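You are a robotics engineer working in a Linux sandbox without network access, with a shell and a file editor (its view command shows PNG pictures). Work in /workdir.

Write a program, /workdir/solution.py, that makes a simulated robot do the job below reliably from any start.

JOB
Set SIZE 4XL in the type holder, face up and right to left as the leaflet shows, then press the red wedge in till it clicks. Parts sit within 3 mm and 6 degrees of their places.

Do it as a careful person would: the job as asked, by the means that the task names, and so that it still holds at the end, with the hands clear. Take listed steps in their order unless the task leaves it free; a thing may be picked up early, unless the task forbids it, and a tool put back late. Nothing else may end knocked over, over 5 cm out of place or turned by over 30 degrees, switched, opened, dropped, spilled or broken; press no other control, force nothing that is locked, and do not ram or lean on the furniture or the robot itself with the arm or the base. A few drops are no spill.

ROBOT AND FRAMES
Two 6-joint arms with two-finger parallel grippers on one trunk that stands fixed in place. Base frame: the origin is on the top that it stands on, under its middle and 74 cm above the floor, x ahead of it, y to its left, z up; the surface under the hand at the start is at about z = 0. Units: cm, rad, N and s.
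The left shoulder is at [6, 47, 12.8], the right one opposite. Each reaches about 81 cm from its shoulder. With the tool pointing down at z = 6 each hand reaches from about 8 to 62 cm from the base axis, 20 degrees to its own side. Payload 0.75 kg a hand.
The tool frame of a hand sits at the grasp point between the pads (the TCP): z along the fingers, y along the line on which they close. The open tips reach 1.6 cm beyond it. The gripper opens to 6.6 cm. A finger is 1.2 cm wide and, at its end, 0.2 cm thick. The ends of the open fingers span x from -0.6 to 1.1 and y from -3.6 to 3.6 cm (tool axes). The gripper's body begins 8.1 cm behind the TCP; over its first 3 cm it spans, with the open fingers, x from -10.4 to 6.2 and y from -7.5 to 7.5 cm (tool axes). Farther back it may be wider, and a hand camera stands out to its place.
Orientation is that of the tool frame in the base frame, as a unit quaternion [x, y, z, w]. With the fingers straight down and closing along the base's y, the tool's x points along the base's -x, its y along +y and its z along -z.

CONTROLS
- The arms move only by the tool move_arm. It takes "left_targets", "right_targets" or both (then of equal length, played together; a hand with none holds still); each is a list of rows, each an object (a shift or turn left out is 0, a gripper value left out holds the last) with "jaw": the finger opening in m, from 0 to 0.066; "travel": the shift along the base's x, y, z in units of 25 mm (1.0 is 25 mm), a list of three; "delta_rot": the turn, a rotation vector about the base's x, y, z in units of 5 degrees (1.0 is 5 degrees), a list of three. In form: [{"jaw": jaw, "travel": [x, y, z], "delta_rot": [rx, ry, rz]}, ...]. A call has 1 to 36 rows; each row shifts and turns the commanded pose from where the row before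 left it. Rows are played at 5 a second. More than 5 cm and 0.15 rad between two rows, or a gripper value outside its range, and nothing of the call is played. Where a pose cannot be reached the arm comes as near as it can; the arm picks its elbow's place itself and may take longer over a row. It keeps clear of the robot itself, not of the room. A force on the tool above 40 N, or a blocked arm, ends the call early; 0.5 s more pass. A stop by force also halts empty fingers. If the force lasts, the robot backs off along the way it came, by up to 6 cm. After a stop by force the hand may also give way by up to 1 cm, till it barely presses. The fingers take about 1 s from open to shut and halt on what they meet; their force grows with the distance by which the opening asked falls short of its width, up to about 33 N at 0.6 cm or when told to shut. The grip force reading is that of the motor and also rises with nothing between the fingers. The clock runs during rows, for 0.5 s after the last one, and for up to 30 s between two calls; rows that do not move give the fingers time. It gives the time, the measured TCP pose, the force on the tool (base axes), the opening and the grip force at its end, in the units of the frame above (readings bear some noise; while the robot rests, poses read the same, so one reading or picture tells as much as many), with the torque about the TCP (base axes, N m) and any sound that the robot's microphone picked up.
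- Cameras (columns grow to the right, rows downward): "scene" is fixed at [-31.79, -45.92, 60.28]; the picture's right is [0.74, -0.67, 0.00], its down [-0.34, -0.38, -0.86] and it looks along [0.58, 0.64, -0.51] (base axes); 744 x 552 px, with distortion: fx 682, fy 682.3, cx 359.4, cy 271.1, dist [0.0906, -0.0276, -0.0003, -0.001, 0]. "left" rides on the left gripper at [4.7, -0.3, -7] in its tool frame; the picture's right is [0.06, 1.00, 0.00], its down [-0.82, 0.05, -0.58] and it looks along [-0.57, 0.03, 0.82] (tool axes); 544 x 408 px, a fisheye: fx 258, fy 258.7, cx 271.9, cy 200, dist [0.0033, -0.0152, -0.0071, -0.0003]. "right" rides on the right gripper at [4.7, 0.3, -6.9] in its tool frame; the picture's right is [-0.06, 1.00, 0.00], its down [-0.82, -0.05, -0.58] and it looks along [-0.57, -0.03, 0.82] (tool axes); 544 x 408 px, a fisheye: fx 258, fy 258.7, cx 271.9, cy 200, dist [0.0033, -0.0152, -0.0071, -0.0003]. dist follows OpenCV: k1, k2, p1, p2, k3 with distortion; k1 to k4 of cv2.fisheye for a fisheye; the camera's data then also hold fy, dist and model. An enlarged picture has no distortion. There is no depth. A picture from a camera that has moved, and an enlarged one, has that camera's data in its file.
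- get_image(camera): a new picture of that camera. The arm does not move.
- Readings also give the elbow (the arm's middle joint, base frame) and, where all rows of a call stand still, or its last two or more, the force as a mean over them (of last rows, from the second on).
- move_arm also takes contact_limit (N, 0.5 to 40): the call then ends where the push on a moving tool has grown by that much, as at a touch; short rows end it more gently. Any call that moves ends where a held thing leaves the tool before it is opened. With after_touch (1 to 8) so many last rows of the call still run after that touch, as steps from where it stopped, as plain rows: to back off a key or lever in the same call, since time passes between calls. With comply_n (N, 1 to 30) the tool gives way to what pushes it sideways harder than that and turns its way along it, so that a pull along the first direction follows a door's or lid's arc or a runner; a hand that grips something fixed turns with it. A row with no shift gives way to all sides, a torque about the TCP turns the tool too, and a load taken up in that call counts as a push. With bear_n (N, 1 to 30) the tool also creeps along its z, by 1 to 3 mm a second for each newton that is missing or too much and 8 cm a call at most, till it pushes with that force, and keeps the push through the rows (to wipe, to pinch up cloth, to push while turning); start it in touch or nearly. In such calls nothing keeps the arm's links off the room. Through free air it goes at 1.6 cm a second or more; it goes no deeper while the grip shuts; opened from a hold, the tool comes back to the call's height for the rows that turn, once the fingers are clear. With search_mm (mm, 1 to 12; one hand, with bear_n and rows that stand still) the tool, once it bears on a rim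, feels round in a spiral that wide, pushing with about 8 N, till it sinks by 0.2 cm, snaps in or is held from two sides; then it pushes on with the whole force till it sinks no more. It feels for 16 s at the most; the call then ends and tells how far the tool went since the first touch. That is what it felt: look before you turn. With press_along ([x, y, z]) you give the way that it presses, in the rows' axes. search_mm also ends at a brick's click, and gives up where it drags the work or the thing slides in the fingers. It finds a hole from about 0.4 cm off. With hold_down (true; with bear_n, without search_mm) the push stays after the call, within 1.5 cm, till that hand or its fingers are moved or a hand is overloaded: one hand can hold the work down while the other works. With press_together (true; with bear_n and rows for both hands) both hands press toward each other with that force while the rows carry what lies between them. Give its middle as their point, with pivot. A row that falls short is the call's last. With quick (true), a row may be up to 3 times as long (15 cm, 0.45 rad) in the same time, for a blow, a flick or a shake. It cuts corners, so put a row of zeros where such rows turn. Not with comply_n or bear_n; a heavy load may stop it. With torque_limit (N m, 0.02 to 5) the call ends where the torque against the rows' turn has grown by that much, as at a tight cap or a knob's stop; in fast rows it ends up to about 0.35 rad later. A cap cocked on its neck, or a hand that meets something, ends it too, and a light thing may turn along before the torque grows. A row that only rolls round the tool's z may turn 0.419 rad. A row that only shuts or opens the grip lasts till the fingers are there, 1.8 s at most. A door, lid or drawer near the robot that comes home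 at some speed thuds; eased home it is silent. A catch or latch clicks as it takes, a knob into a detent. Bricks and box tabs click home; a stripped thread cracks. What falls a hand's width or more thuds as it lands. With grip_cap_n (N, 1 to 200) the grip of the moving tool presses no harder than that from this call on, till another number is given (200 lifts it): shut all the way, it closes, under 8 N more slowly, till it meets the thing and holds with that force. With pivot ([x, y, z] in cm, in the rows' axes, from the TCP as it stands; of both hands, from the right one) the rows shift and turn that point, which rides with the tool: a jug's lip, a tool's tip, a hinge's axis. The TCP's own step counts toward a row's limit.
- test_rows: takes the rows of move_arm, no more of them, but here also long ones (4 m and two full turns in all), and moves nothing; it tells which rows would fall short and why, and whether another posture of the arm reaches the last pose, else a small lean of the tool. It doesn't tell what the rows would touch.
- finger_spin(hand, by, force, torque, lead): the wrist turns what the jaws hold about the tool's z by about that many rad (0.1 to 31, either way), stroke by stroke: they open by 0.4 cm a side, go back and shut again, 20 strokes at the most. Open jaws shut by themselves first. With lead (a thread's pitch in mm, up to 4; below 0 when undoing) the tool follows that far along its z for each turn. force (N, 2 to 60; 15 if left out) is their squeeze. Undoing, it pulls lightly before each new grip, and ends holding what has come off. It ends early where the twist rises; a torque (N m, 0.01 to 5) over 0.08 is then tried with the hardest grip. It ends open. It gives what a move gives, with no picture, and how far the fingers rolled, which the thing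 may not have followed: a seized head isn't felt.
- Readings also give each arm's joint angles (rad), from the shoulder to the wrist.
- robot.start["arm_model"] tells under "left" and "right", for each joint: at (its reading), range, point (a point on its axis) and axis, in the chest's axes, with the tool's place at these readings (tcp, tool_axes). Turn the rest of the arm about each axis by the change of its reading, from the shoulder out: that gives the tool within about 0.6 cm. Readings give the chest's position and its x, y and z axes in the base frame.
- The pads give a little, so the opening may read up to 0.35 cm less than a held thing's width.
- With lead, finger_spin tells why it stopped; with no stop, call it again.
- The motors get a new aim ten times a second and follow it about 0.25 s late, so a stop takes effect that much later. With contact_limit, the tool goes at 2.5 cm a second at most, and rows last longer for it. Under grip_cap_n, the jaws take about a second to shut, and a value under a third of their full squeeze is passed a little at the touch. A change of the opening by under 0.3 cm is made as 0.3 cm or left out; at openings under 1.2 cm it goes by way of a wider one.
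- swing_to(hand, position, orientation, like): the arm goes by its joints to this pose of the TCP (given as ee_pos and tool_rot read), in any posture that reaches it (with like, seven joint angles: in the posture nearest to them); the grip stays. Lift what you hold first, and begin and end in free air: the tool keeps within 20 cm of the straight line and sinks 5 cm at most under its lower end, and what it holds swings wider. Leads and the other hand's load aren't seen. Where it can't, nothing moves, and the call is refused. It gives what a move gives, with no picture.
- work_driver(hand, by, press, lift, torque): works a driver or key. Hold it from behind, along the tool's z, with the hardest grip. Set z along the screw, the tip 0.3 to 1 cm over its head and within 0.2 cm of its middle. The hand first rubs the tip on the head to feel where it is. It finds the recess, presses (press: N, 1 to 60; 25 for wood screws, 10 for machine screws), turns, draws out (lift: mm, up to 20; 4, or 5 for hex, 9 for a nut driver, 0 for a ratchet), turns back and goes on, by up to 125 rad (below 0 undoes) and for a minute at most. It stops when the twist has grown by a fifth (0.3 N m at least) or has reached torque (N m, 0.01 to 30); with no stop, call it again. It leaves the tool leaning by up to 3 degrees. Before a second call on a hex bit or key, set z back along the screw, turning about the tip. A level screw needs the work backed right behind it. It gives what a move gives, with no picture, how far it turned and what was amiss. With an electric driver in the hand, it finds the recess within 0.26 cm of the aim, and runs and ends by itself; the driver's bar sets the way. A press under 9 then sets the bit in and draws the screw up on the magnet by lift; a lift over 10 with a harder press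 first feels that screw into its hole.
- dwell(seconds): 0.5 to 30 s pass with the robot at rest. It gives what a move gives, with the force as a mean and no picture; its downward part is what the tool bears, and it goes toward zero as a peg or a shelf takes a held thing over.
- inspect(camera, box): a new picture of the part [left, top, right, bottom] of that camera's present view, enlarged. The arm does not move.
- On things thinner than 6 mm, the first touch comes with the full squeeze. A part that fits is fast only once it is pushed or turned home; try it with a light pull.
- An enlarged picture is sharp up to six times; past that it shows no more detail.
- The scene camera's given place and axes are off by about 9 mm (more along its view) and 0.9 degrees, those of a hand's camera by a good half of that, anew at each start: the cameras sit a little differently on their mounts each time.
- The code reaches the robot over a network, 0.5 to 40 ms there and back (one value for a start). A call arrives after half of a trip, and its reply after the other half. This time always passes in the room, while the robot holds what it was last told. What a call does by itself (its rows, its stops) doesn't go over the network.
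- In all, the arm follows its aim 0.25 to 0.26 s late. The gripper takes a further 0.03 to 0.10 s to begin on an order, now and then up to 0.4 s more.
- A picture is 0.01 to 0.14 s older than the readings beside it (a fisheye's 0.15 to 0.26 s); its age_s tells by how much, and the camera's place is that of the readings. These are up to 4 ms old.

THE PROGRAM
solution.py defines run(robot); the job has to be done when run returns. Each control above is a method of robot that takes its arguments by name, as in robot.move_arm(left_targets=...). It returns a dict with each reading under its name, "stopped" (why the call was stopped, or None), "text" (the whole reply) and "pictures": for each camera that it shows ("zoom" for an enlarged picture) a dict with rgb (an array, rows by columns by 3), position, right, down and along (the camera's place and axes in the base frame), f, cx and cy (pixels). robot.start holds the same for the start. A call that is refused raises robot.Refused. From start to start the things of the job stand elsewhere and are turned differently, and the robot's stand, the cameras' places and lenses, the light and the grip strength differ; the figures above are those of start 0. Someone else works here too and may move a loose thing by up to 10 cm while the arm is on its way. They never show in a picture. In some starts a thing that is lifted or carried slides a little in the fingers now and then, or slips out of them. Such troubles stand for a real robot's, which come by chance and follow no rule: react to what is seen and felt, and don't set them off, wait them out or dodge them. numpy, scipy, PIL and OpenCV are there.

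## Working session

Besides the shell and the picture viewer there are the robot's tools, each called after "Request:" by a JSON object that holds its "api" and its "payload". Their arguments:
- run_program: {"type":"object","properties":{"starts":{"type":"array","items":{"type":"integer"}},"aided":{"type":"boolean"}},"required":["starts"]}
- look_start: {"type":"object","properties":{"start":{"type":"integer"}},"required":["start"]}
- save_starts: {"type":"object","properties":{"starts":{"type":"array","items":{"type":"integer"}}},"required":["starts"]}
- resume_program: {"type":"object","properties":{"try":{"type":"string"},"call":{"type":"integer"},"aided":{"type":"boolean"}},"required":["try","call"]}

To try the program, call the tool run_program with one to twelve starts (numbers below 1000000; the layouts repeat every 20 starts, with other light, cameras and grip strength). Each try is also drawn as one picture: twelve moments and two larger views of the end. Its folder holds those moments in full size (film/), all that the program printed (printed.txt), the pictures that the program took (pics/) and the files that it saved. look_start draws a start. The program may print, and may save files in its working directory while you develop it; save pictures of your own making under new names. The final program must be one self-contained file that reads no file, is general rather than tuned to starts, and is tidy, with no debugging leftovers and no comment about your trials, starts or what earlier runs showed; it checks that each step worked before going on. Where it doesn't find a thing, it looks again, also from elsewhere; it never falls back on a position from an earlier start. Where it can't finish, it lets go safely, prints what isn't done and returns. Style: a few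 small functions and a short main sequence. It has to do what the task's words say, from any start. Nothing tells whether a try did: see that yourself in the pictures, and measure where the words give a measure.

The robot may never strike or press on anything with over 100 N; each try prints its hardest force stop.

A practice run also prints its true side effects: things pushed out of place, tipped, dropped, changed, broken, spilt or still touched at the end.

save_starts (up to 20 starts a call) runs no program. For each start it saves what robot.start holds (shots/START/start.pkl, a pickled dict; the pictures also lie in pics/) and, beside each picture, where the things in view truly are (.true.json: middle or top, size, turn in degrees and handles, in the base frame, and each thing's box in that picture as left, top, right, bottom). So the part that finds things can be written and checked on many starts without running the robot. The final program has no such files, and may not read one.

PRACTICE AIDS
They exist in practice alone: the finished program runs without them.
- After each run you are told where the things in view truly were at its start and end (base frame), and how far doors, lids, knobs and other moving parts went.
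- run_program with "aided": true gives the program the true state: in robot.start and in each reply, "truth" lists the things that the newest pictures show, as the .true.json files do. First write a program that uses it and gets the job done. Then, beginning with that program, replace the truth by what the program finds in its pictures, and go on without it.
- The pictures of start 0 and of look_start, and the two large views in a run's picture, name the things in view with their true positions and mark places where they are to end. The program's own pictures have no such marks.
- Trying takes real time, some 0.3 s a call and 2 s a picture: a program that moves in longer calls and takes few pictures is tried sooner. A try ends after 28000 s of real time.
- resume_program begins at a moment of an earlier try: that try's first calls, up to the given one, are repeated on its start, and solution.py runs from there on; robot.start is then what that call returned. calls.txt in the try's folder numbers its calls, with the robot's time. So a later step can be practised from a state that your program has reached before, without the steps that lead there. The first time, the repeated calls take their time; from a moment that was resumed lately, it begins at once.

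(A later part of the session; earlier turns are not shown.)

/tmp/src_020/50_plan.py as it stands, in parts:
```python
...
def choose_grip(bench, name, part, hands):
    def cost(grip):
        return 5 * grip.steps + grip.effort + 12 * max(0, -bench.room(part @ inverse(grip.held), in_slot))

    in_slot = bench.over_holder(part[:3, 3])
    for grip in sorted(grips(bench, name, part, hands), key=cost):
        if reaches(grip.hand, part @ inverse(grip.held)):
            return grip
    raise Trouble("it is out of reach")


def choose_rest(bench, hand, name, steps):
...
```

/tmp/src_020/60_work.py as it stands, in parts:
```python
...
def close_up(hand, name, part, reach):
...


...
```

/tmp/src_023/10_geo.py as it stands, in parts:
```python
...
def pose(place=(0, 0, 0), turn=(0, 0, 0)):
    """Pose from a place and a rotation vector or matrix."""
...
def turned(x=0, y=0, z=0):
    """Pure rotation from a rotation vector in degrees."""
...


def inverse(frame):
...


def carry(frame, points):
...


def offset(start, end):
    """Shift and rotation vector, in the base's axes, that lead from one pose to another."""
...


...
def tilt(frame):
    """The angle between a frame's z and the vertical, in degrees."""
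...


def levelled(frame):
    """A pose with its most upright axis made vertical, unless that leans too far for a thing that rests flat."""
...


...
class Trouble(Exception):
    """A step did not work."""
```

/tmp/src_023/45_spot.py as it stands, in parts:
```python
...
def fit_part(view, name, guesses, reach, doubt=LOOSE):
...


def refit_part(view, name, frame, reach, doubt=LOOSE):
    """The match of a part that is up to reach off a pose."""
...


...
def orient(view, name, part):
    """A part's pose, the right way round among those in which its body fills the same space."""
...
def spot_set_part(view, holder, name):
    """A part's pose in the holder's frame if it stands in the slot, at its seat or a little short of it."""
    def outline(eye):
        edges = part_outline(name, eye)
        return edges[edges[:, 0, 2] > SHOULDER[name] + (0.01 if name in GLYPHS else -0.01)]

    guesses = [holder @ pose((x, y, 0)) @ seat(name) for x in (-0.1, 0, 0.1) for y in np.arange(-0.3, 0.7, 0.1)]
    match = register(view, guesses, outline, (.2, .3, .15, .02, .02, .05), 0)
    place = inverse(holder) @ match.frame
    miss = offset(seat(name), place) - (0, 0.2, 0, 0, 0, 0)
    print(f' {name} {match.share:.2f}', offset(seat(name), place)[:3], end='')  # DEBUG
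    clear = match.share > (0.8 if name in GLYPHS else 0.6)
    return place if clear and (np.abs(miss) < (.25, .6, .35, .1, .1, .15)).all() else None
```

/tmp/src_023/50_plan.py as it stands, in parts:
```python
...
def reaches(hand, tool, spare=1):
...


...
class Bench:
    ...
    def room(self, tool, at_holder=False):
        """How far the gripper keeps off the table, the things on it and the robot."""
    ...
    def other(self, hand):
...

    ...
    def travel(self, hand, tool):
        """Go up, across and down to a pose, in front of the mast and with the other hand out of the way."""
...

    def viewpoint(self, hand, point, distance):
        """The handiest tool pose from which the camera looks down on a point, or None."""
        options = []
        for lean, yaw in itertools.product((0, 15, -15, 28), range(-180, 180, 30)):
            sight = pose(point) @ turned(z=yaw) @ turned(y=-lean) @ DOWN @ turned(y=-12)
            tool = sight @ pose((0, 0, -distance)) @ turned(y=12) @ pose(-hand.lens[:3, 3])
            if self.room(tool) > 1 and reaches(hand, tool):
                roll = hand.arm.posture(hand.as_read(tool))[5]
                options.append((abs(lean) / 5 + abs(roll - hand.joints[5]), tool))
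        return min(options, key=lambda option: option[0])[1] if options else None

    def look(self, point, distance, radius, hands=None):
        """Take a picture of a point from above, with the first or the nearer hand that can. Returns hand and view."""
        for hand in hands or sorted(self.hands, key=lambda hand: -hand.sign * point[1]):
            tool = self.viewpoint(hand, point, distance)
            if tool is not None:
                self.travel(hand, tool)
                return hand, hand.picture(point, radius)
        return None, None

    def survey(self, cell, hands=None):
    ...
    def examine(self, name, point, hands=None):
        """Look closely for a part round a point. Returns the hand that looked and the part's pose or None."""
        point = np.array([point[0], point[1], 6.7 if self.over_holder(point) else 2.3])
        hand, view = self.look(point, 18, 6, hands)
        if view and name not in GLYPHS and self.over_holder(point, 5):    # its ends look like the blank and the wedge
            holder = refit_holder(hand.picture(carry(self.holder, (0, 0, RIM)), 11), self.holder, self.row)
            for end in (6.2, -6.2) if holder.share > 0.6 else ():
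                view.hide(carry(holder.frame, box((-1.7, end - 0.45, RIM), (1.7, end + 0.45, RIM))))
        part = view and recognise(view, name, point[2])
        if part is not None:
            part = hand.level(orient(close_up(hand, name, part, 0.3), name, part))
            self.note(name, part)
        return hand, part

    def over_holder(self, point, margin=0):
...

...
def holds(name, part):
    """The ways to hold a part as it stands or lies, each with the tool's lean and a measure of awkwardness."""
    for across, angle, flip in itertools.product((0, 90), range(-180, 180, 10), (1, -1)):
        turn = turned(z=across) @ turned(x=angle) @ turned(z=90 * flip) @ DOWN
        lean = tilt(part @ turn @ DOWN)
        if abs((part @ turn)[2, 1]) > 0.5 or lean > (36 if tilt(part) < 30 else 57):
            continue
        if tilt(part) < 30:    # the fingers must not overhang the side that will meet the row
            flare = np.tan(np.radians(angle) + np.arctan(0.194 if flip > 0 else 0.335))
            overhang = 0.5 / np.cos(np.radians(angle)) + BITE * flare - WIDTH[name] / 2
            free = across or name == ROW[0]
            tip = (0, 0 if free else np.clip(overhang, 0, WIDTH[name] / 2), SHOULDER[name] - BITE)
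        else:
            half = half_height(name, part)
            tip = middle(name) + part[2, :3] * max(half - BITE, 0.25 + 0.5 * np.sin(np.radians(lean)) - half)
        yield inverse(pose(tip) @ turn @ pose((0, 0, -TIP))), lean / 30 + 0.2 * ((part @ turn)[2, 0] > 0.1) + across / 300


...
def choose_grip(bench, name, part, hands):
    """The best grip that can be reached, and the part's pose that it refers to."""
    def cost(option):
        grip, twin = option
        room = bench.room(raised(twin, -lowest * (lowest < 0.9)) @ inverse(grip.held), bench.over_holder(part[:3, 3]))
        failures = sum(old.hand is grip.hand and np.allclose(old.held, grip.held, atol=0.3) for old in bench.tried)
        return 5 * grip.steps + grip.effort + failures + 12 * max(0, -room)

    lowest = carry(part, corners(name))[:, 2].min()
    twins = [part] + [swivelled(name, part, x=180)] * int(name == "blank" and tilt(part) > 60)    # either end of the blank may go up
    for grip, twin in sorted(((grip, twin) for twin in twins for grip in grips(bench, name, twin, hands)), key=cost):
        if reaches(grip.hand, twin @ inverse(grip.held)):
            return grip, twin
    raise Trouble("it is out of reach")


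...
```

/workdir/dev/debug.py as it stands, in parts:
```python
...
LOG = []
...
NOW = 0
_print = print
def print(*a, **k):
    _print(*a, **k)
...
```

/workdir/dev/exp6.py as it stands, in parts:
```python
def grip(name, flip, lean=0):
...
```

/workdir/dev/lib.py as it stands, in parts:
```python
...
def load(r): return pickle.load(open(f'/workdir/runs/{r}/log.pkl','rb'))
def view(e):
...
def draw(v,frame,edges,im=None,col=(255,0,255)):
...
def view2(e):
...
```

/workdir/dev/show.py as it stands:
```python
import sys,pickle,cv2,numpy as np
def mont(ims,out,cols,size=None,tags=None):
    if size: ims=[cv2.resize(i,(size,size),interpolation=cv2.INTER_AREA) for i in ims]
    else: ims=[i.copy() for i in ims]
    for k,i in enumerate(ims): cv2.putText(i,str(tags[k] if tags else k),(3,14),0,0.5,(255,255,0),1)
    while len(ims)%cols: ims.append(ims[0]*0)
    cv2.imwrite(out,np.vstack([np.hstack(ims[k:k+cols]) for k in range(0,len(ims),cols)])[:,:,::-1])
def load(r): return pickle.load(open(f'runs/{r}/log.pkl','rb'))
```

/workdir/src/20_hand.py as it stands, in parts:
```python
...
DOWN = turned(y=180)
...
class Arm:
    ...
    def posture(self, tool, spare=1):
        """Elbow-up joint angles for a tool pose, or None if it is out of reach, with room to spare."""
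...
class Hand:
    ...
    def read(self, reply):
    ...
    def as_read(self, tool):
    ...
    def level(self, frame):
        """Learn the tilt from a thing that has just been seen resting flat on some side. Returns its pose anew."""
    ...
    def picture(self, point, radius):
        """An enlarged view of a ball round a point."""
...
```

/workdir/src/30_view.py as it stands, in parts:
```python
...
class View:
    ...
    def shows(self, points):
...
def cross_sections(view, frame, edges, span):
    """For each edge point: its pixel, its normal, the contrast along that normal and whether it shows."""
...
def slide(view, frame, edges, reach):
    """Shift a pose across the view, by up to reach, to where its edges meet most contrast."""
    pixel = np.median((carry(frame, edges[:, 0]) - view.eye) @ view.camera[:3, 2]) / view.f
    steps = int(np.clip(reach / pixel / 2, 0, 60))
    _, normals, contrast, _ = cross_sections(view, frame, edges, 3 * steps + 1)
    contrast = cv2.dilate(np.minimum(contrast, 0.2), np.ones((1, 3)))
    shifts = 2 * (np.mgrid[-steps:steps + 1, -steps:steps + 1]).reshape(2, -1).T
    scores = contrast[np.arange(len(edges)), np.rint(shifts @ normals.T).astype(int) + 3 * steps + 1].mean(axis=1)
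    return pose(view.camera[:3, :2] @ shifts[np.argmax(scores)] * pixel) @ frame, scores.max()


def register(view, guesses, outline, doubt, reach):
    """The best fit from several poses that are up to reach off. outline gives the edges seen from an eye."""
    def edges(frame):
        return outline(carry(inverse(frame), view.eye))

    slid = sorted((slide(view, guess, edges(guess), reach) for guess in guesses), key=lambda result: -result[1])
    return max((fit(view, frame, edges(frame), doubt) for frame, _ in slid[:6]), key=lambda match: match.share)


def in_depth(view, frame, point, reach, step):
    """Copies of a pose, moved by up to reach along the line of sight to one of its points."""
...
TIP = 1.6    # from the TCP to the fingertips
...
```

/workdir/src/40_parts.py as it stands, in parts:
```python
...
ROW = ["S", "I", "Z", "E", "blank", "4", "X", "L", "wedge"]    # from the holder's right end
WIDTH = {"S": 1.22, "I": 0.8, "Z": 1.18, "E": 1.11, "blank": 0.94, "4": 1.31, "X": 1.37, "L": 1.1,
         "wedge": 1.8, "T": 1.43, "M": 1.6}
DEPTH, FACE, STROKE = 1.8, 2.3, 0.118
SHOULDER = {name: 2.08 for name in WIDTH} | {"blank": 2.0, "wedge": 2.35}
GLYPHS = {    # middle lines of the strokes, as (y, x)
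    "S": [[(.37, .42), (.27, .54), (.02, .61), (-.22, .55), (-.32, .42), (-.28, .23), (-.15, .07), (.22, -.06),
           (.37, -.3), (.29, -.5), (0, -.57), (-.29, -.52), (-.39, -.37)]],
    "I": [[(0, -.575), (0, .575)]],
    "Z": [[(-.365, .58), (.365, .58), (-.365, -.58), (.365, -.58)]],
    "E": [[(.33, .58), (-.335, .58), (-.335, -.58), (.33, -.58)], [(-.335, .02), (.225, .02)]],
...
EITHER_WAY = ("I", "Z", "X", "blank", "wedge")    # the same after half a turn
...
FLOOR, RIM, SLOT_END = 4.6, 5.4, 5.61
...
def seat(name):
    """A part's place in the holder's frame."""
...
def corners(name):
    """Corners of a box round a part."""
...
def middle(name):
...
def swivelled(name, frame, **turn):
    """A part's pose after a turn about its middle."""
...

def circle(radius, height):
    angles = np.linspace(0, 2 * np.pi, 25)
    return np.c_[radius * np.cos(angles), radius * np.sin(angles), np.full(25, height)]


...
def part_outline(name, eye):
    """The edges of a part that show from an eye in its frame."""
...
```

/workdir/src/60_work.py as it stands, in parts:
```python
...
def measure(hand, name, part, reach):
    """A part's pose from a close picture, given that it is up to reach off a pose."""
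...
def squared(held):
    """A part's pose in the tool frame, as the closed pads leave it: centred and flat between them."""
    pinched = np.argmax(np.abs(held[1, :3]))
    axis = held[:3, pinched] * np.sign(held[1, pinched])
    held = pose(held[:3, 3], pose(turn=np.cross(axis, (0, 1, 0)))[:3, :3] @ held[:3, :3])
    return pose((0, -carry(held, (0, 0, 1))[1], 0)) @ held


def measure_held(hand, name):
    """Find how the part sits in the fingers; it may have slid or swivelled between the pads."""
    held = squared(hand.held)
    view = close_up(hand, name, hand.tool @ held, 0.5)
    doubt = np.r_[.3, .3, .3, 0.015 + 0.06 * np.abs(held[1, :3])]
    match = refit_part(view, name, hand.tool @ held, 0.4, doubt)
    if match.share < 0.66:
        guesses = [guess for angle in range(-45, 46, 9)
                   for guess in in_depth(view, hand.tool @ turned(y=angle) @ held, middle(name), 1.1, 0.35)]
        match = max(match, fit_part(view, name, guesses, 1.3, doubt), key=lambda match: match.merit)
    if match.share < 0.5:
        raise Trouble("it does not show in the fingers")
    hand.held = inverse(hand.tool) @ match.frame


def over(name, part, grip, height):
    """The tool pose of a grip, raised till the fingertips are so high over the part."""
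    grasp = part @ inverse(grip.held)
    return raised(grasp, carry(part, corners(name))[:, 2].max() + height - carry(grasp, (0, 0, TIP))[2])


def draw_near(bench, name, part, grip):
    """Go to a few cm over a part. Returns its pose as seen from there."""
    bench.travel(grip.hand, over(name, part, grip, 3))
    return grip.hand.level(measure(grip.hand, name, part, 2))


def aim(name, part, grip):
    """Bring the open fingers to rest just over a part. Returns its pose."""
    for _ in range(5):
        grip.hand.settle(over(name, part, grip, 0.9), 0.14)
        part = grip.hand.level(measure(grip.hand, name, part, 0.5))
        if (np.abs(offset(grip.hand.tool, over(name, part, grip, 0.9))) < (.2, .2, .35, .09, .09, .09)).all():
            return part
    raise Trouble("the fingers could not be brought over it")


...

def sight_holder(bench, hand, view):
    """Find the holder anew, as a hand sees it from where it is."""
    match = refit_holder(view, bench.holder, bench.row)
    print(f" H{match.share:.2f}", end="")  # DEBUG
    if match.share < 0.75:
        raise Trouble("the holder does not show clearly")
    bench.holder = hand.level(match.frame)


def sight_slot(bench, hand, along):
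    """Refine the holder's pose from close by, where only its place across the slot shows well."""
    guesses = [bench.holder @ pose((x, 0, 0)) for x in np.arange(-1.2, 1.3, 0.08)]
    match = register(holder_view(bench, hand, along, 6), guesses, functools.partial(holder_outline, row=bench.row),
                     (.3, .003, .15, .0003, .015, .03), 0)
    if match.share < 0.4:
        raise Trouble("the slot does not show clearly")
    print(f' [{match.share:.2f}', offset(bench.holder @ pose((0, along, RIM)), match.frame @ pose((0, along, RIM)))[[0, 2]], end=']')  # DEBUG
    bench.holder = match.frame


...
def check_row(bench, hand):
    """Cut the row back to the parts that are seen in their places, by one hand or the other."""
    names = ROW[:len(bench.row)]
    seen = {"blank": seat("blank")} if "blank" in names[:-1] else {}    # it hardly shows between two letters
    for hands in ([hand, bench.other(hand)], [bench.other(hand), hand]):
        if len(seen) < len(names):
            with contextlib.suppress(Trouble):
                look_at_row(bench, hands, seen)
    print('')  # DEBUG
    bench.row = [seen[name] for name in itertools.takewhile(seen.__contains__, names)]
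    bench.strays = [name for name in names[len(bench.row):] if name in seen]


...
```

View /workdir/dev/a.png

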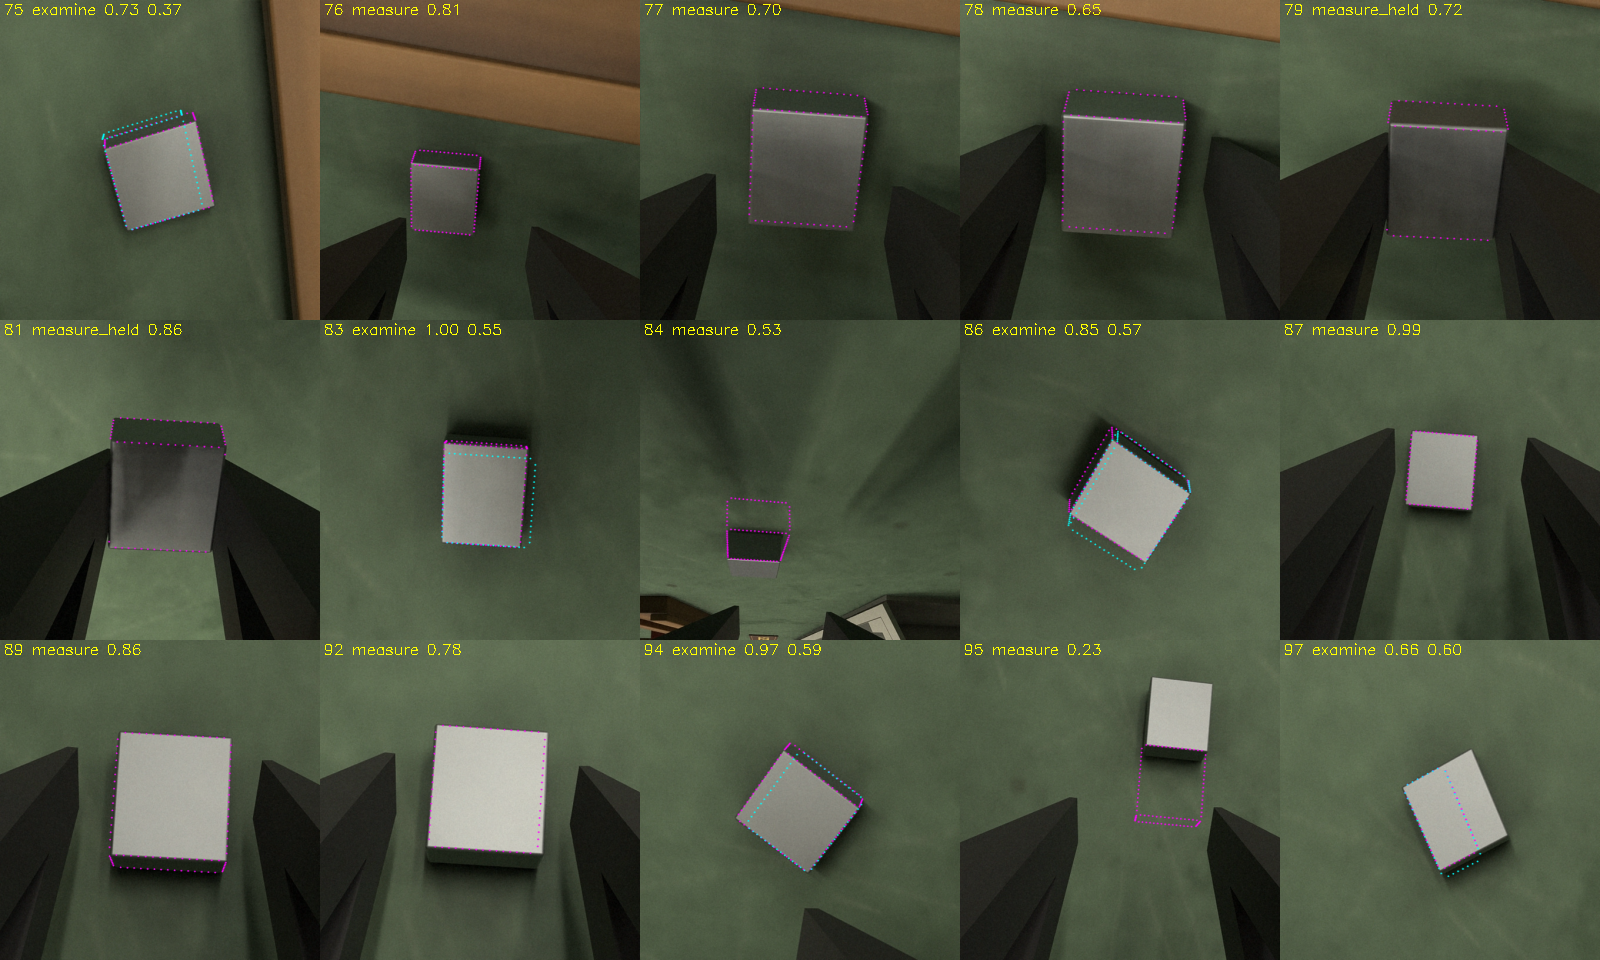

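```bash
cd /workdir; export OMP_NUM_THREADS=1; cat > /tmp/t.py <<'EOF'
exec(open('/workdir/dev/lib.py').read())
L=load('023_start5')
print([(i,np.degrees(offset(L[i]['reading'],L[i]['tool'])[3:5]).round(0).tolist()) for i in range(66,104,2)])
from scipy.optimize import least_squares
import itertools
data=[(L,i) for i in (76,77,78,79,81,83,87,88,89,90,94)]
L2=load('020_start5'); data+=[(L2,i) for i in (112,114,116,122,124,177,185)]
L0=load('023_start0'); L8=load('023_start8')
for LL in (L0,L8):
    k=[i for i,e in enumerate(LL[:135]) if e['tag'] in('measure',) and len(e['row'])==4]
    data+=[(LL,i) for i in k[-3:]]
V=[(view2(LL[i]),max(LL[i]['fits'],key=lambda f:f['q'])['frame']) for LL,i in data]
for W,H,D in [(.94,2,1.8),(.98,2,1.8),(1.02,2,1.8),(.98,2.04,1.8),(.98,2.08,1.8),(.94,2.04,1.8),(.94,2.08,1.8),(.98,2.04,1.76),(.94,2.0,1.76),(.98,2.12,1.8)]:
    WIDTH['blank']=W; SHOULDER['blank']=H; DEPTH=D
    q=[refit_part(v,'blank',f,0.4).share for v,f in V]
    print(W,H,D,f'{np.mean(q):.3f}',(np.array(q)*100).astype(int))
EOF
python /tmp/t.py
```

```text
[(66, [-4.0, 1.0]), (68, [-4.0, 1.0]), (70, [-3.0, 3.0]), (72, [-3.0, 3.0]), (74, [-3.0, 4.0]), (76, [-1.0, 5.0]), (78, [-1.0, -0.0]), (80, [-1.0, -0.0]), (82, [-1.0, -0.0]), (84, [2.0, 0.0]), (86, [2.0, 0.0]), (88, [-1.0, 4.0]), (90, [-2.0, -2.0]), (92, [8.0, -1.0]), (94, [14.0, -1.0]), (96, [14.0, -1.0]), (98, [7.0, 2.0]), (100, [7.0, 2.0]), (102, [3.0, 4.0])]
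0.94 2 1.8 0.870 [ 79  71  67  68  91 100 100 100  87 100  85  93  83  82  94  74  78 100  88  87  90  90  81  91]
0.98 2 1.8 0.842 [ 80  80  66  73  90 100 100 100  85 100  81  93  87  86  90  78  78  91  67  66  80  74  76  91]
1.02 2 1.8 0.841 [ 88  81  69  71  90 100 100 100  85 100  78  93  90  86  90  89  76  78  67  71  74  76  72  82]
0.98 2.04 1.8 0.852 [ 89  85  74  71  80  91 100 100  91 100  86 100  91  85  94  86  73  91  67  65  73  76  77  91]
0.98 2.08 1.8 0.837 [ 90  84  83  71  73  79 100  96  90 100  74 100  90  84  91  89  71  91  66  64  73  76  77  84]
0.94 2.04 1.8 0.891 [ 87  88  69  70  90  92 100 100  94 100  85 100  94  88  87  84  77 100  88  86  87  92  81  90]
0.94 2.08 1.8 0.884 [ 91  87  86  72  80  86 100  96  88 100  75 100  93  87  89  90  75 100  87  79  84  92  85  87]
0.98 2.04 1.76 0.825 [ 88  81  79  70  73  81  98  98  80 100  71 100  89  83  89  84  70  90  70  71  74  77  76  77]
0.94 2.0 1.76 0.872 [ 89  86  74  72  80  81 100 100  93 100  84 100  93  88  95  87  75  93  81  81  81  80  76  94]
0.98 2.12 1.8 0.800 [ 80  77  76  66  72  85  89 100  76 100  74  95  89  79  79  72  66  91  72  64  74  77  76  79]
```

```bash
cd /workdir; export OMP_NUM_THREADS=1; python - <<'EOF'
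def sub(path, old, new, count=1):
    s=open(path).read(); assert s.count(old)>=1, (path, old[:60]); open(path,'w').write(s.replace(old,new,count))
sub('src/40_parts.py','{"blank": 2.0,','{"blank": 2.04,')
sub('src/40_parts.py','''def circle(''','''def laid_flat(name, frame):
    """A part's pose, levelled about its middle."""
    return levelled(frame @ pose(middle(name))) @ pose(-middle(name))


def circle(''')
p='src/30_view.py'
sub(p,'''    """Shift a pose across the view, by up to reach, to where its edges meet most contrast."""''','''    """Shift a pose across the view, by up to reach (one, or one each way), to where its edges meet most contrast."""''')
sub(p,'''    steps = int(np.clip(reach / pixel / 2, 0, 60))
    _, normals, contrast, _ = cross_sections(view, frame, edges, 3 * steps + 1)
''','''    right, down = np.clip(np.broadcast_to(reach, 2) / pixel / 2, 0, 60).astype(int)
    span = 3 * max(right, down) + 1
    _, normals, contrast, _ = cross_sections(view, frame, edges, span)
''')
sub(p,'''    shifts = 2 * (np.mgrid[-steps:steps + 1, -steps:steps + 1]).reshape(2, -1).T
    scores = contrast[np.arange(len(edges)), np.rint(shifts @ normals.T).astype(int) + 3 * steps + 1].mean(axis=1)
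''','''    shifts = 2 * np.mgrid[-right:right + 1, -down:down + 1].reshape(2, -1).T
    scores = contrast[np.arange(len(edges)), np.rint(shifts @ normals.T).astype(int) + span].mean(axis=1)
''')
p='src/60_work.py'
s=open(p).read()
a=s.index('def measure_held('); b=s.index('def over(')
s=s[:a]+'''def fit_held(view, name, tool, held):
    """The match of a part between the pads, where it may have slid or swivelled from a pose in the tool frame."""
    pinched, matches = np.abs(held[1, :3]), []
    doubt = np.r_[0.3 - 0.29 * pinched, 0.006 + 0.06 * pinched]
    for angles, reach in (([0], 0), (range(-9, 10, 9), 0.5), (range(-45, 46, 9), 1.3)):
        guesses = [tool @ squared(inverse(tool) @ guess) for angle in angles
                   for guess in in_depth(view, tool @ turned(y=angle) @ held, middle(name), reach, 0.24)]
        matches.append(fit_part(view, name, guesses, (0, reach), doubt))
        if matches[-1].share > 0.85 - 0.3 * reach:
            break
    return max(matches, key=lambda match: match.merit)


def measure_held(hand, name):
    match = fit_held(close_up(hand, name, hand.tool @ hand.held, 0.5), name, hand.tool, hand.held)
    if match.share < 0.5:
        raise Trouble("it does not show in the fingers")
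    hand.held = inverse(hand.tool) @ match.frame


'''+s[b:]
open(p,'w').write(s)
EOF
cat > /tmp/t.py <<'EOF'
exec(open('/workdir/dev/lib.py').read())
for r,top in (('023_start0',140),('023_start5',82),('023_start8',150),('023_start15',100)):
    L=load(r); held=None; out=[]
    for i,e in enumerate(L[:top]):
        if e['tag']=='measure': held=None
        if e['tag']=='measure_held':
            name=ROW[len(e['row'])] if not (r=='023_start15' and i>60) else 'Z'
            first=held is None
            if first: held=e['held']
            m=fit_held(view2(e),name,e['tool'],held); new=inverse(e['tool'])@m.frame
            o=offset(held,new); old=max(f['q'] for f in e['fits'])
            out.append((f"\n {i} {name}" if first else '')+f" {m.share*100:.0f}/{old*100:.0f}({o[0]*100:.0f},{o[2]*100:.0f},{np.degrees(o[4]):.0f})")
            held=new
    print(r,''.join(out))
EOF
python /tmp/t.py
```

```text
023_start0 
 28 S 82/88(12,-12,0) 82/88(-3,5,0) 77/84(0,-0,0)
 40 I 99/99(-7,1,0) 99/97(-3,12,1) 96/97(0,-2,-0) 100/97(-0,1,0)
 54 Z 95/91(1,-6,-0) 84/86(-1,5,1) 84/85(0,-1,-0)
 66 E 89/90(2,-2,0) 94/94(0,-0,-0) 91/94(0,-0,-0)
 79 blank 85/97(-3,6,1) 90/80(-144,78,-26) 82/72(-7,16,0)
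 91 4 97/99(-7,-5,-0) 86/93(-0,1,0) 90/92(-0,1,0)
 103 X 88/94(-1,-7,0) 94/96(-0,1,0) 89/91(-0,2,0)
 134 L 96/93(-19,-16,-0) 92/84(1,-1,0) 90/95(-0,-0,-0)
023_start5 
 23 S 81/82(0,-7,-0) 82/82(-0,2,0) 77/80(0,-0,-0) 80/83(2,-4,-0)
 39 I 99/99(-9,-16,0) 95/95(-1,2,-0) 86/91(2,-4,-0)
 51 Z 87/91(30,-34,0) 81/83(-0,1,0) 82/88(1,-2,-0) 85/90(0,-1,-0) 82/88(-0,0,0)
 67 E 84/84(-3,-7,0) 84/84(-1,0,0) 94/85(-16,-18,-6)
 79 blank 71/72(-1,-18,0) 78/86(0,-0,-1)
023_start8 
 24 S 85/86(-4,-7,-0) 79/86(1,-2,-0) 86/85(-0,2,0)
 44 I 95/100(-5,-7,-1) 99/99(-1,1,-0)
 55 I 92/91(-10,5,-8) 93/92(-1,2,0)
 65 I 95/96(-10,21,-0) 90/96(-4,9,-0)
 73 I 97/97(-1,-2,-0) 97/97(1,-1,0) 97/97(-1,0,-0)
 87 Z 94/94(-3,-14,0) 83/87(1,-4,-0) 86/93(2,-2,0)
 102 E 90/91(-0,-8,-1) 85/86(2,-2,-0) 77/87(2,-3,-0)
 114 blank 87/89(-3,-9,-0) 68/68(-2,6,0) 71/73(-3,9,0)
 126 4 83/84(10,-7,-0) 85/84(-1,3,0)
 136 4 83/83(-6,-25,0) 86/86(-1,1,0) 76/80(0,1,0)
 149 X 67/71(-7,24,1)
023_start15 
 22 S 78/82(-2,-6,-0) 76/77(-1,1,0) 76/75(-4,10,1)
 34 I 96/100(-0,1,0) 97/66(2,-2,0) 97/65(0,-0,0) 97/66(-2,3,-0)
 48 Z 83/83(6,-18,0) 84/81(-2,6,1) 90/87(1,-3,-0)
 97 Z 78/79(-5,-3,-0) 88/86(-2,-0,-2)
```

```bash
cd /workdir; export OMP_NUM_THREADS=1; cat > /tmp/t2.py <<'EOF'
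exec(open('/workdir/dev/lib.py').read())
ims=[];tags=[]
for r,ii,name in (('023_start0',(79,82,84),'blank'),('023_start8',(114,117,119),'blank'),('023_start5',(70,72),'E')):
    L=load(r)
    for i in ii:
        e=L[i]; v=view2(e); held=e['held']; tool=e['tool']
        pinched = np.abs(held[1, :3]); doubt = np.r_[0.3 - 0.29 * pinched, 0.006 + 0.06 * pinched]
        im=v.rgb.copy(); t=f'{i} '
        for (angles, reach),c in zip((([0], 0), (range(-9, 10, 9), 0.5), (range(-45, 46, 9), 1.3)),((255,0,255),(0,255,255),(255,255,0))):
            g=[tool @ squared(inverse(tool) @ guess) for angle in angles for guess in in_depth(v, tool @ turned(y=angle) @ held, middle(name), reach, 0.24)]
            m=fit_part(v,name,g,(0,reach),doubt); E=part_outline(name,carry(inverse(m.frame),v.eye)); draw(v,m.frame,E[v.shows(carry(m.frame,E[:,0]))],im,c)
            t+=f'{m.share:.2f}/{m.merit:.0f} '
        ims.append(im); tags.append(t)
mont(ims,'/workdir/dev/a.png',4,400,tags)
EOF
python /tmp/t2.py
```

```text
(no output)
```

View /workdir/dev/a.png

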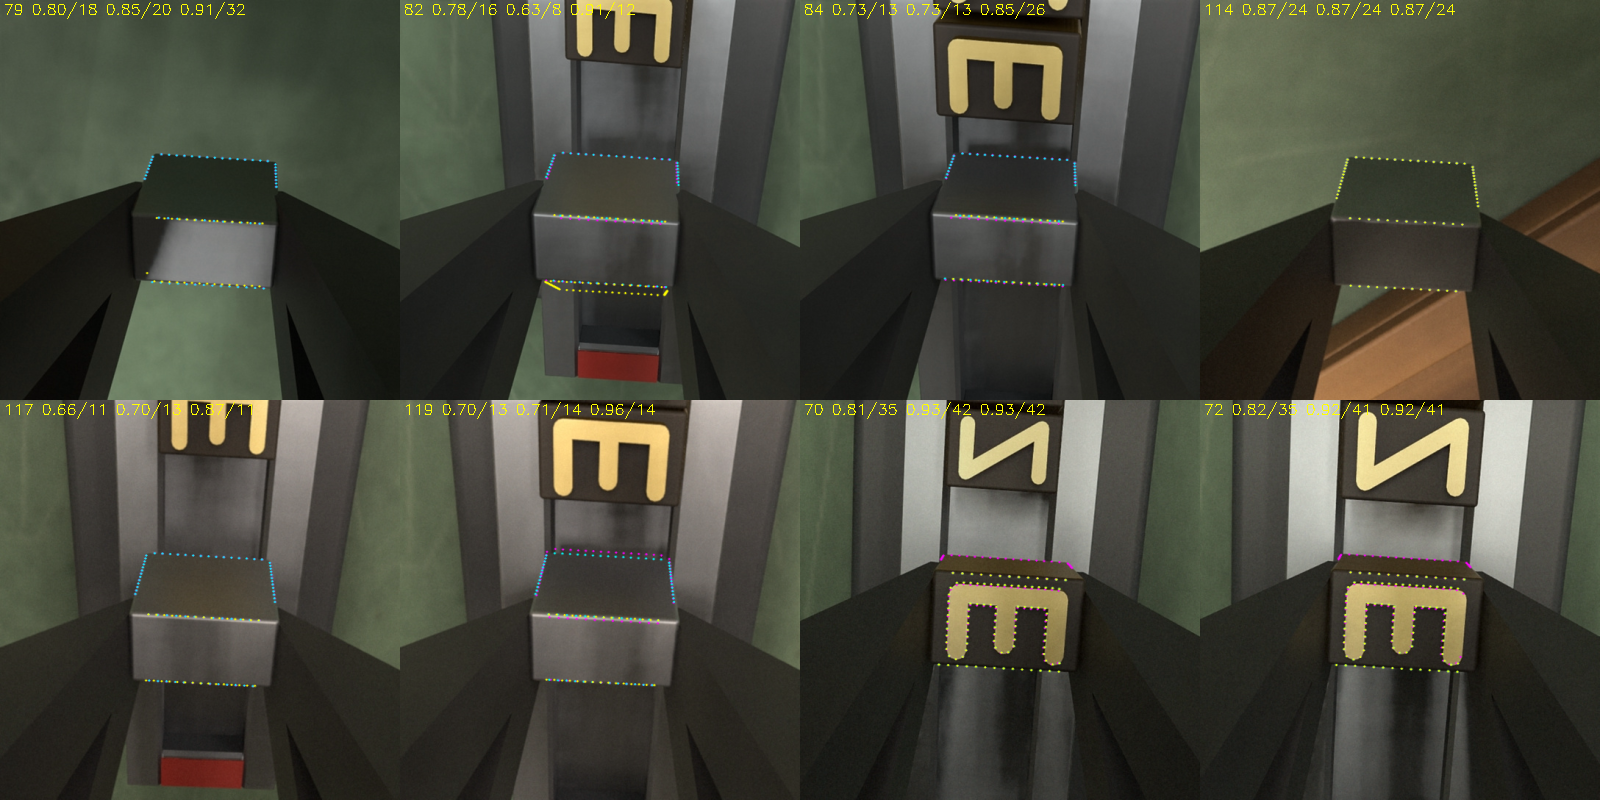

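```bash
cd /workdir; export OMP_NUM_THREADS=1; python - <<'EOF'
def sub(path, old, new, count=1):
    s=open(path).read(); assert s.count(old)>=1, (path, old[:60]); open(path,'w').write(s.replace(old,new,count))
sub('src/30_view.py','for frame, _ in slid[:6]), key=lambda match: match.share)','for frame, _ in slid[:6]), key=lambda match: match.merit)')
p='src/60_work.py'
sub(p,'if matches[-1].share > 0.85 - 0.3 * reach:','if matches[-1].share > 0.66:')
sub(p,'''def over(name,''','''def measure_resting(hand, name, part, reach):
    """Measure a part that rests on something. One that stands also shows which way is up."""
    part = measure(hand, name, part, reach)
    return hand.level(part) if tilt(part) < 30 else laid_flat(name, part)


def over(name,''')
sub(p,'return grip.hand.level(measure(grip.hand, name, part, 2))','return measure_resting(grip.hand, name, part, 2.5)')
sub(p,'part = grip.hand.level(measure(grip.hand, name, part, 0.5))','part = measure_resting(grip.hand, name, part, 0.5)')
sub(p,'''    """Find the holder anew, as a hand sees it from where it is."""''','''    """Find the holder anew, as a hand sees it from where it is. Returns its pose in that view."""''')
sub(p,'''    bench.holder = hand.level(match.frame)
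''','''    bench.holder = hand.level(match.frame)
    return match.frame
''')
sub(p,'''        sight_holder(bench, hand, view)
        for name in ROW[:len(bench.row)]:
            place = None if name in seen else spot_set_part(view, bench.holder, name)''','''        holder = sight_holder(bench, hand, view)
        for name in ROW[:len(bench.row)]:
            place = None if name in seen else spot_set_part(view, holder, name)''')
sub('src/45_spot.py','''    clear = match.share > (0.8 if name in GLYPHS else 0.6)
    return place if clear and''','''    return place if match.share > 0.65 and''')
p='src/50_plan.py'
sub(p,'part = hand.level(orient(close_up(hand, name, part, 0.3), name, part))','part = laid_flat(name, orient(close_up(hand, name, part, 0.3), name, part))')
sub(p,'''        if abs((part @ turn)[2, 1]) > 0.5 or lean > (36 if tilt(part) < 30 else 57):
''','''        camera_low = (part @ turn)[2, 0] < -0.1
        if abs((part @ turn)[2, 1]) > 0.5 or lean > (36 if tilt(part) < 30 or camera_low else 57):
''')
EOF
python - <<'EOF'
exec(open('/workdir/dev/lib.py').read())
L=load('023_start5')
for i in (84,87): print(i, L[i]['tool'][2,:3])
EOF
grep -n "0.2 \* ((part @ turn)" src/50_plan.py; python /tmp/t.py | cut -c1-110 | tr '\n' ' '
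```

```text
84 [-0.77 -0.01 -0.64]
87 [ 0.65  0.01 -0.76]
194:        yield inverse(pose(tip) @ turn @ pose((0, 0, -TIP))), lean / 30 + 0.2 * ((part @ turn)[2, 0] > 0.1) + across / 300
023_start0   28 S 73/88(6,-28,-3) 77/88(-2,17,2) 78/84(3,4,1)  40 I 99/99(-7,1,0) 77/97(-1,5,1) 98/97(2,-7,-1) 95/97(-1,3,0)  54 Z 95/91(1,-6,-0) 81/86(0,1,0) 85/85(-1,2,0)  66 E 89/90(2,-2,0) 94/94(0,-0,-0) 91/94(0,-0,-0)  79 blank 80/97(-3,8,1) 75/80(-166,76,-32) 82/72(-5,10,-0)  91 4 97/99(-7,-5,-0) 86/93(-0,1,0) 90/92(-0,1,0)  103 X 88/94(-1,-7,0) 94/96(-0,1,0) 89/91(-0,2,0)  134 L 96/93(-19,-16,-0) 92/84(1,-1,0) 90/95(-0,-0,-0) 023_start5   23 S 80/82(0,-7,-0) 81/82(-0,1,0) 77/80(0,0,0) 78/83(2,-4,-0)  39 I 99/99(-9,-16,0) 95/95(-1,2,-0) 86/91(2,-4,-0)  51 Z 87/91(30,-34,0) 78/83(-0,-0,-0) 81/88(1,-1,0) 84/90(0,-1,-0) 82/88(-0,0,0)  67 E 83/84(-3,-7,0) 84/84(-1,0,0) 79/85(2,-4,-0)  79 blank 71/72(-1,-18,0) 74/86(-2,5,-1) 023_start8   24 S 85/86(-4,-7,-0) 77/86(-0,1,0) 85/85(1,-0,0)  44 I 95/100(-5,-7,-1) 99/99(-1,1,-0)  55 I 92/91(-10,5,-8) 93/92(-1,2,0)  65 I 95/96(-10,21,-0) 90/96(-4,9,-0)  73 I 97/97(-1,-2,-0) 97/97(1,-1,0) 97/97(-1,0,-0)  87 Z 94/94(-3,-14,0) 81/87(1,-3,-0) 83/93(2,-2,0)  102 E 90/91(-0,-8,-1) 85/86(2,-2,-0) 75/87(2,-2,0)  114 blank 87/89(-3,-9,-0) 67/68(-2,5,0) 71/73(-4,9,0)  126 4 83/84(10,-7,-0) 85/84(-1,3,0)  136 4 83/83(-6,-25,0) 86/86(-1,1,0) 75/80(3,-7,-0)  149 X 67/71(-7,24,1) 023_start15   22 S 74/82(-2,-6,-0) 74/77(-1,3,0) 73/75(-2,4,0)  34 I 96/100(-0,1,0) 97/66(2,-2,0) 97/65(0,-0,0) 97/66(-2,3,-0)  48 Z 83/83(6,-18,0) 78/81(-2,5,0) 86/87(1,-3,-0)  97 Z 71/79(-3,-4,-0) 82/86(0,-0,0) 
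```

```bash
cd /workdir; export OMP_NUM_THREADS=1; python - <<'EOF'
p='src/60_work.py'
s=open(p).read()
a=s.index('def fit_held('); b=s.index('def measure_held(')
s=s[:a]+'''def pinched(name, held):
    """Whether the pads have a part between them."""
    pad, ends = carry(inverse(held), (0, 0, TIP - 0.2)), corners(name)[[0, -1]]
    return np.linalg.norm(pad - np.clip(pad, *ends)) < 0.45


def fit_held(view, name, tool, held):
    """The match of a part between the pads, where it may have slid or swivelled from a pose in the tool frame."""
    across = np.abs(held[1, :3])
    doubt = np.r_[0.3 - 0.29 * across, 0.006 + 0.06 * across]
    best = fit_part(view, name, [tool @ squared(held)], 0, doubt)
    for angles, reach, enough in ((range(-9, 10, 9), 0.5, 0.78), (range(-45, 46, 9), 1.3, 0.62)):
        if best.share < enough:
            guesses = [tool @ squared(inverse(tool) @ guess) for angle in angles
                       for guess in in_depth(view, tool @ turned(y=angle) @ held, middle(name), reach, 0.24)]
            match = fit_part(view, name, guesses, (0, reach), doubt)
            if match.merit > best.merit + 4 and pinched(name, inverse(tool) @ match.frame):
                best = match
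    return best


'''+s[b:]
s=s.replace('if match.share < 0.5:\n        raise Trouble("it does not show','if match.share < 0.45:\n        raise Trouble("it does not show')
s=s.replace('''    pinched = np.argmax(np.abs(held[1, :3]))
    axis = held[:3, pinched] * np.sign(held[1, pinched])''','''    across = np.argmax(np.abs(held[1, :3]))
    axis = held[:3, across] * np.sign(held[1, across])''')
open(p,'w').write(s)
def sub(path, old, new, count=1):
    s=open(path).read(); assert s.count(old)>=1, (path, old[:60]); open(path,'w').write(s.replace(old,new,count))
p='src/50_plan.py'
sub(p,'''    twins = [part] + [swivelled(name, part, x=180)] * int(name == "blank" and tilt(part) > 60)    # either end of the blank may go up
''','''    in_slot = bench.over_holder(part[:3, 3])
    twins = [part]
    if name == "blank" and tilt(part) > 60:    # either end of it may go up
        twins.append(swivelled(name, part, x=180))
    elif name in EITHER_WAY:
        twins = [twin for twin in (part, swivelled(name, part, z=180)) if not in_slot or twin[1, 1] > -0.5]
''')
sub(p,'''inverse(grip.held), bench.over_holder(part[:3, 3]))''','''inverse(grip.held), in_slot)''')
sub(p,'''    def viewpoint(self, hand, point, distance):
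        """The handiest tool pose from which the camera looks down on a point, or None."""
        options = []
        for lean, yaw in itertools.product((0, 15, -15, 28), range(-180, 180, 30)):
            sight = pose(point) @ turned(z=yaw) @ turned(y=-lean) @ DOWN @ turned(y=-12)
            tool = sight @ pose((0, 0, -distance)) @ turned(y=12) @ pose(-hand.lens[:3, 3])
            if self.room(tool) > 1 and reaches(hand, tool):
                roll = hand.arm.posture(hand.as_read(tool))[5]
                options.append((abs(lean) / 5 + abs(roll - hand.joints[5]), tool))
        return min(options, key=lambda option: option[0])[1] if options else None
''','''    def viewpoints(self, hand, point, distance):
        """The tool poses from which a hand's camera looks down on a point, each with a measure of awkwardness."""
        for lean, yaw in itertools.product((0, 15, -15, 28), range(-180, 180, 30)):
            sight = pose(point) @ turned(z=yaw) @ turned(y=-lean) @ DOWN @ turned(y=-12)
            tool = sight @ pose((0, 0, -distance)) @ turned(y=12) @ pose(-hand.lens[:3, 3])
            if self.room(tool) > 1 and reaches(hand, tool):
                yield tilt(sight @ DOWN) / 5 + abs(hand.arm.posture(hand.as_read(tool))[5] - hand.joints[5]), tool
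''')
sub(p,'''        """Take a picture of a point from above, with the first or the nearer hand that can. Returns hand and view."""
        for hand in hands or sorted(self.hands, key=lambda hand: -hand.sign * point[1]):
            tool = self.viewpoint(hand, point, distance)
            if tool is not None:
                self.travel(hand, tool)
                return hand, hand.picture(point, radius)
        return None, None
''','''        """Take a picture of a point from above, best with the first or the nearer hand. Returns hand and view."""
        hands = hands or sorted(self.hands, key=lambda hand: -hand.sign * point[1])
        options = [(effort + 4 * rank, hand, tool) for rank, hand in enumerate(hands)
                   for effort, tool in self.viewpoints(hand, point, distance)]
        if not options:
            return None, None
        _, hand, tool = min(options, key=lambda option: option[0])
        self.travel(hand, tool)
        return hand, hand.picture(point, radius)
''')
EOF
python /tmp/t.py | cut -c1-110 | tr '\n' ' '; cat > /tmp/t2.py <<'EOF'
exec(open('/workdir/dev/lib.py').read())
print(tilt(turned(z=30) @ turned(y=-0) @ DOWN @ turned(y=-12) @ DOWN), [round(tilt(turned(y=-l) @ DOWN @ turned(y=-12) @ DOWN)) for l in (0,15,-15,28)])
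EOF
python /tmp/t2.py
```

```text
023_start0   28 S 82/88(12,-12,0) 78/88(-2,3,0) 75/84(-0,0,0)  40 I 99/99(-7,1,0) 99/97(-3,12,1) 96/97(0,-2,-0) 100/97(-0,1,0)  54 Z 95/91(1,-6,-0) 81/86(0,1,0) 85/85(-1,2,0)  66 E 89/90(2,-2,0) 94/94(0,-0,-0) 91/94(0,-0,-0)  79 blank 80/97(-3,8,1) 63/80(0,-2,-0) 73/72(-6,14,0)  91 4 97/99(-7,-5,-0) 86/93(-0,1,0) 90/92(-0,1,0)  103 X 88/94(-1,-7,0) 94/96(-0,1,0) 89/91(-0,2,0)  134 L 96/93(-19,-16,-0) 92/84(1,-1,0) 91/95(-0,-0,-0) 023_start5   23 S 80/82(0,-7,-0) 81/82(-0,1,0) 77/80(0,0,0) 78/83(2,-4,-0)  39 I 99/99(-9,-16,0) 95/95(-1,2,-0) 86/91(2,-4,-0)  51 Z 87/91(30,-34,0) 78/83(-0,-0,-0) 81/88(1,-1,0) 84/90(0,-1,-0) 82/88(-0,0,0)  67 E 83/84(-3,-7,0) 84/84(-1,0,0) 79/85(2,-4,-0)  79 blank 71/72(-1,-18,0) 74/86(-2,5,-1) 023_start8   24 S 85/86(-4,-7,-0) 77/86(-0,1,0) 85/85(1,-0,0)  44 I 95/100(-5,-7,-1) 99/99(-1,1,-0)  55 I 92/91(-10,5,-8) 93/92(-1,2,0)  65 I 95/96(-10,21,-0) 90/96(-4,9,-0)  73 I 97/97(-1,-2,-0) 97/97(1,-1,0) 97/97(-1,0,-0)  87 Z 94/94(-3,-14,0) 81/87(1,-3,-0) 83/93(2,-2,0)  102 E 90/91(-0,-8,-1) 85/86(2,-2,-0) 75/87(1,-2,0)  114 blank 87/89(-3,-9,-0) 66/68(-2,5,0) 71/73(-4,9,0)  126 4 83/84(10,-7,-0) 85/84(-1,3,0)  136 4 83/83(-6,-25,0) 86/86(-1,1,0) 75/80(3,-7,-0)  149 X 68/71(-7,24,1) 023_start15   22 S 78/82(-2,-6,-0) 74/77(-1,2,0) 73/75(-2,4,0)  34 I 96/100(-0,1,0) 97/66(2,-2,0) 97/65(0,-0,0) 97/66(-2,3,-0)  48 Z 83/83(6,-18,0) 78/81(-2,5,0) 86/87(1,-3,-0)  97 Z 78/79(-5,-3,-0) 82/86(1,-2,0) 11.999999999999988 [12, 27, 3, 40]
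```

```bash
cd /workdir; python - <<'EOF'
def sub(path, old, new, count=1):
    s=open(path).read(); assert s.count(old)>=1, (path, old[:60]); open(path,'w').write(s.replace(old,new,count))
p='src/50_plan.py'
sub(p,'yield tilt(sight @ DOWN) / 5 + abs(','yield abs(lean) / 5 + abs(')
sub(p,'effort + 4 * rank','effort + 5 * rank')
p='src/60_work.py'
sub(p,'for hands in ([hand, bench.other(hand)], [bench.other(hand), hand]):','for hands in ([hand, bench.other(hand)], [bench.other(hand)]):')
# shorter debug output
sub(p,'''    print(f' [{match.share:.2f}', offset(bench.holder @ pose((0, along, RIM)), match.frame @ pose((0, along, RIM)))[[0, 2]], end=']')  # DEBUG
''','''    print(f' s{match.share * 100:.0f}', end='')  # DEBUG
''')
sub('src/45_spot.py','''    print(f' {name} {match.share:.2f}', offset(seat(name), place)[:3], end='')  # DEBUG''','''    print(f' {name[0]}{match.share * 100:.0f}', offset(seat(name), place)[:3] if match.share < .85 or np.abs(miss).max() > .3 else f'{miss[1] + .2:.2f}', end='')  # DEBUG''')
EOF
cat >> dev/debug.py <<'EOF'
# keep the reply short: details go to a file, troubles to stdout
import io
_DETAIL = open('detail.txt', 'w')
def print(*a, **k):
    s = io.StringIO(); _print(*a, file=s, **k); s = s.getvalue()
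    if s.endswith('\n'): s = s[:-1] + f' @{NOW:.0f} p{len(LOG)}\n'
    _DETAIL.write(s); _DETAIL.flush()
    if sys._getframe(1).f_code.co_name in ('set_row', 'run'): _print(s[:90] + s[90:][-16:], end='')
EOF
dev/build.sh; cp -r src /tmp/src_024
```

```text
(no output)
```

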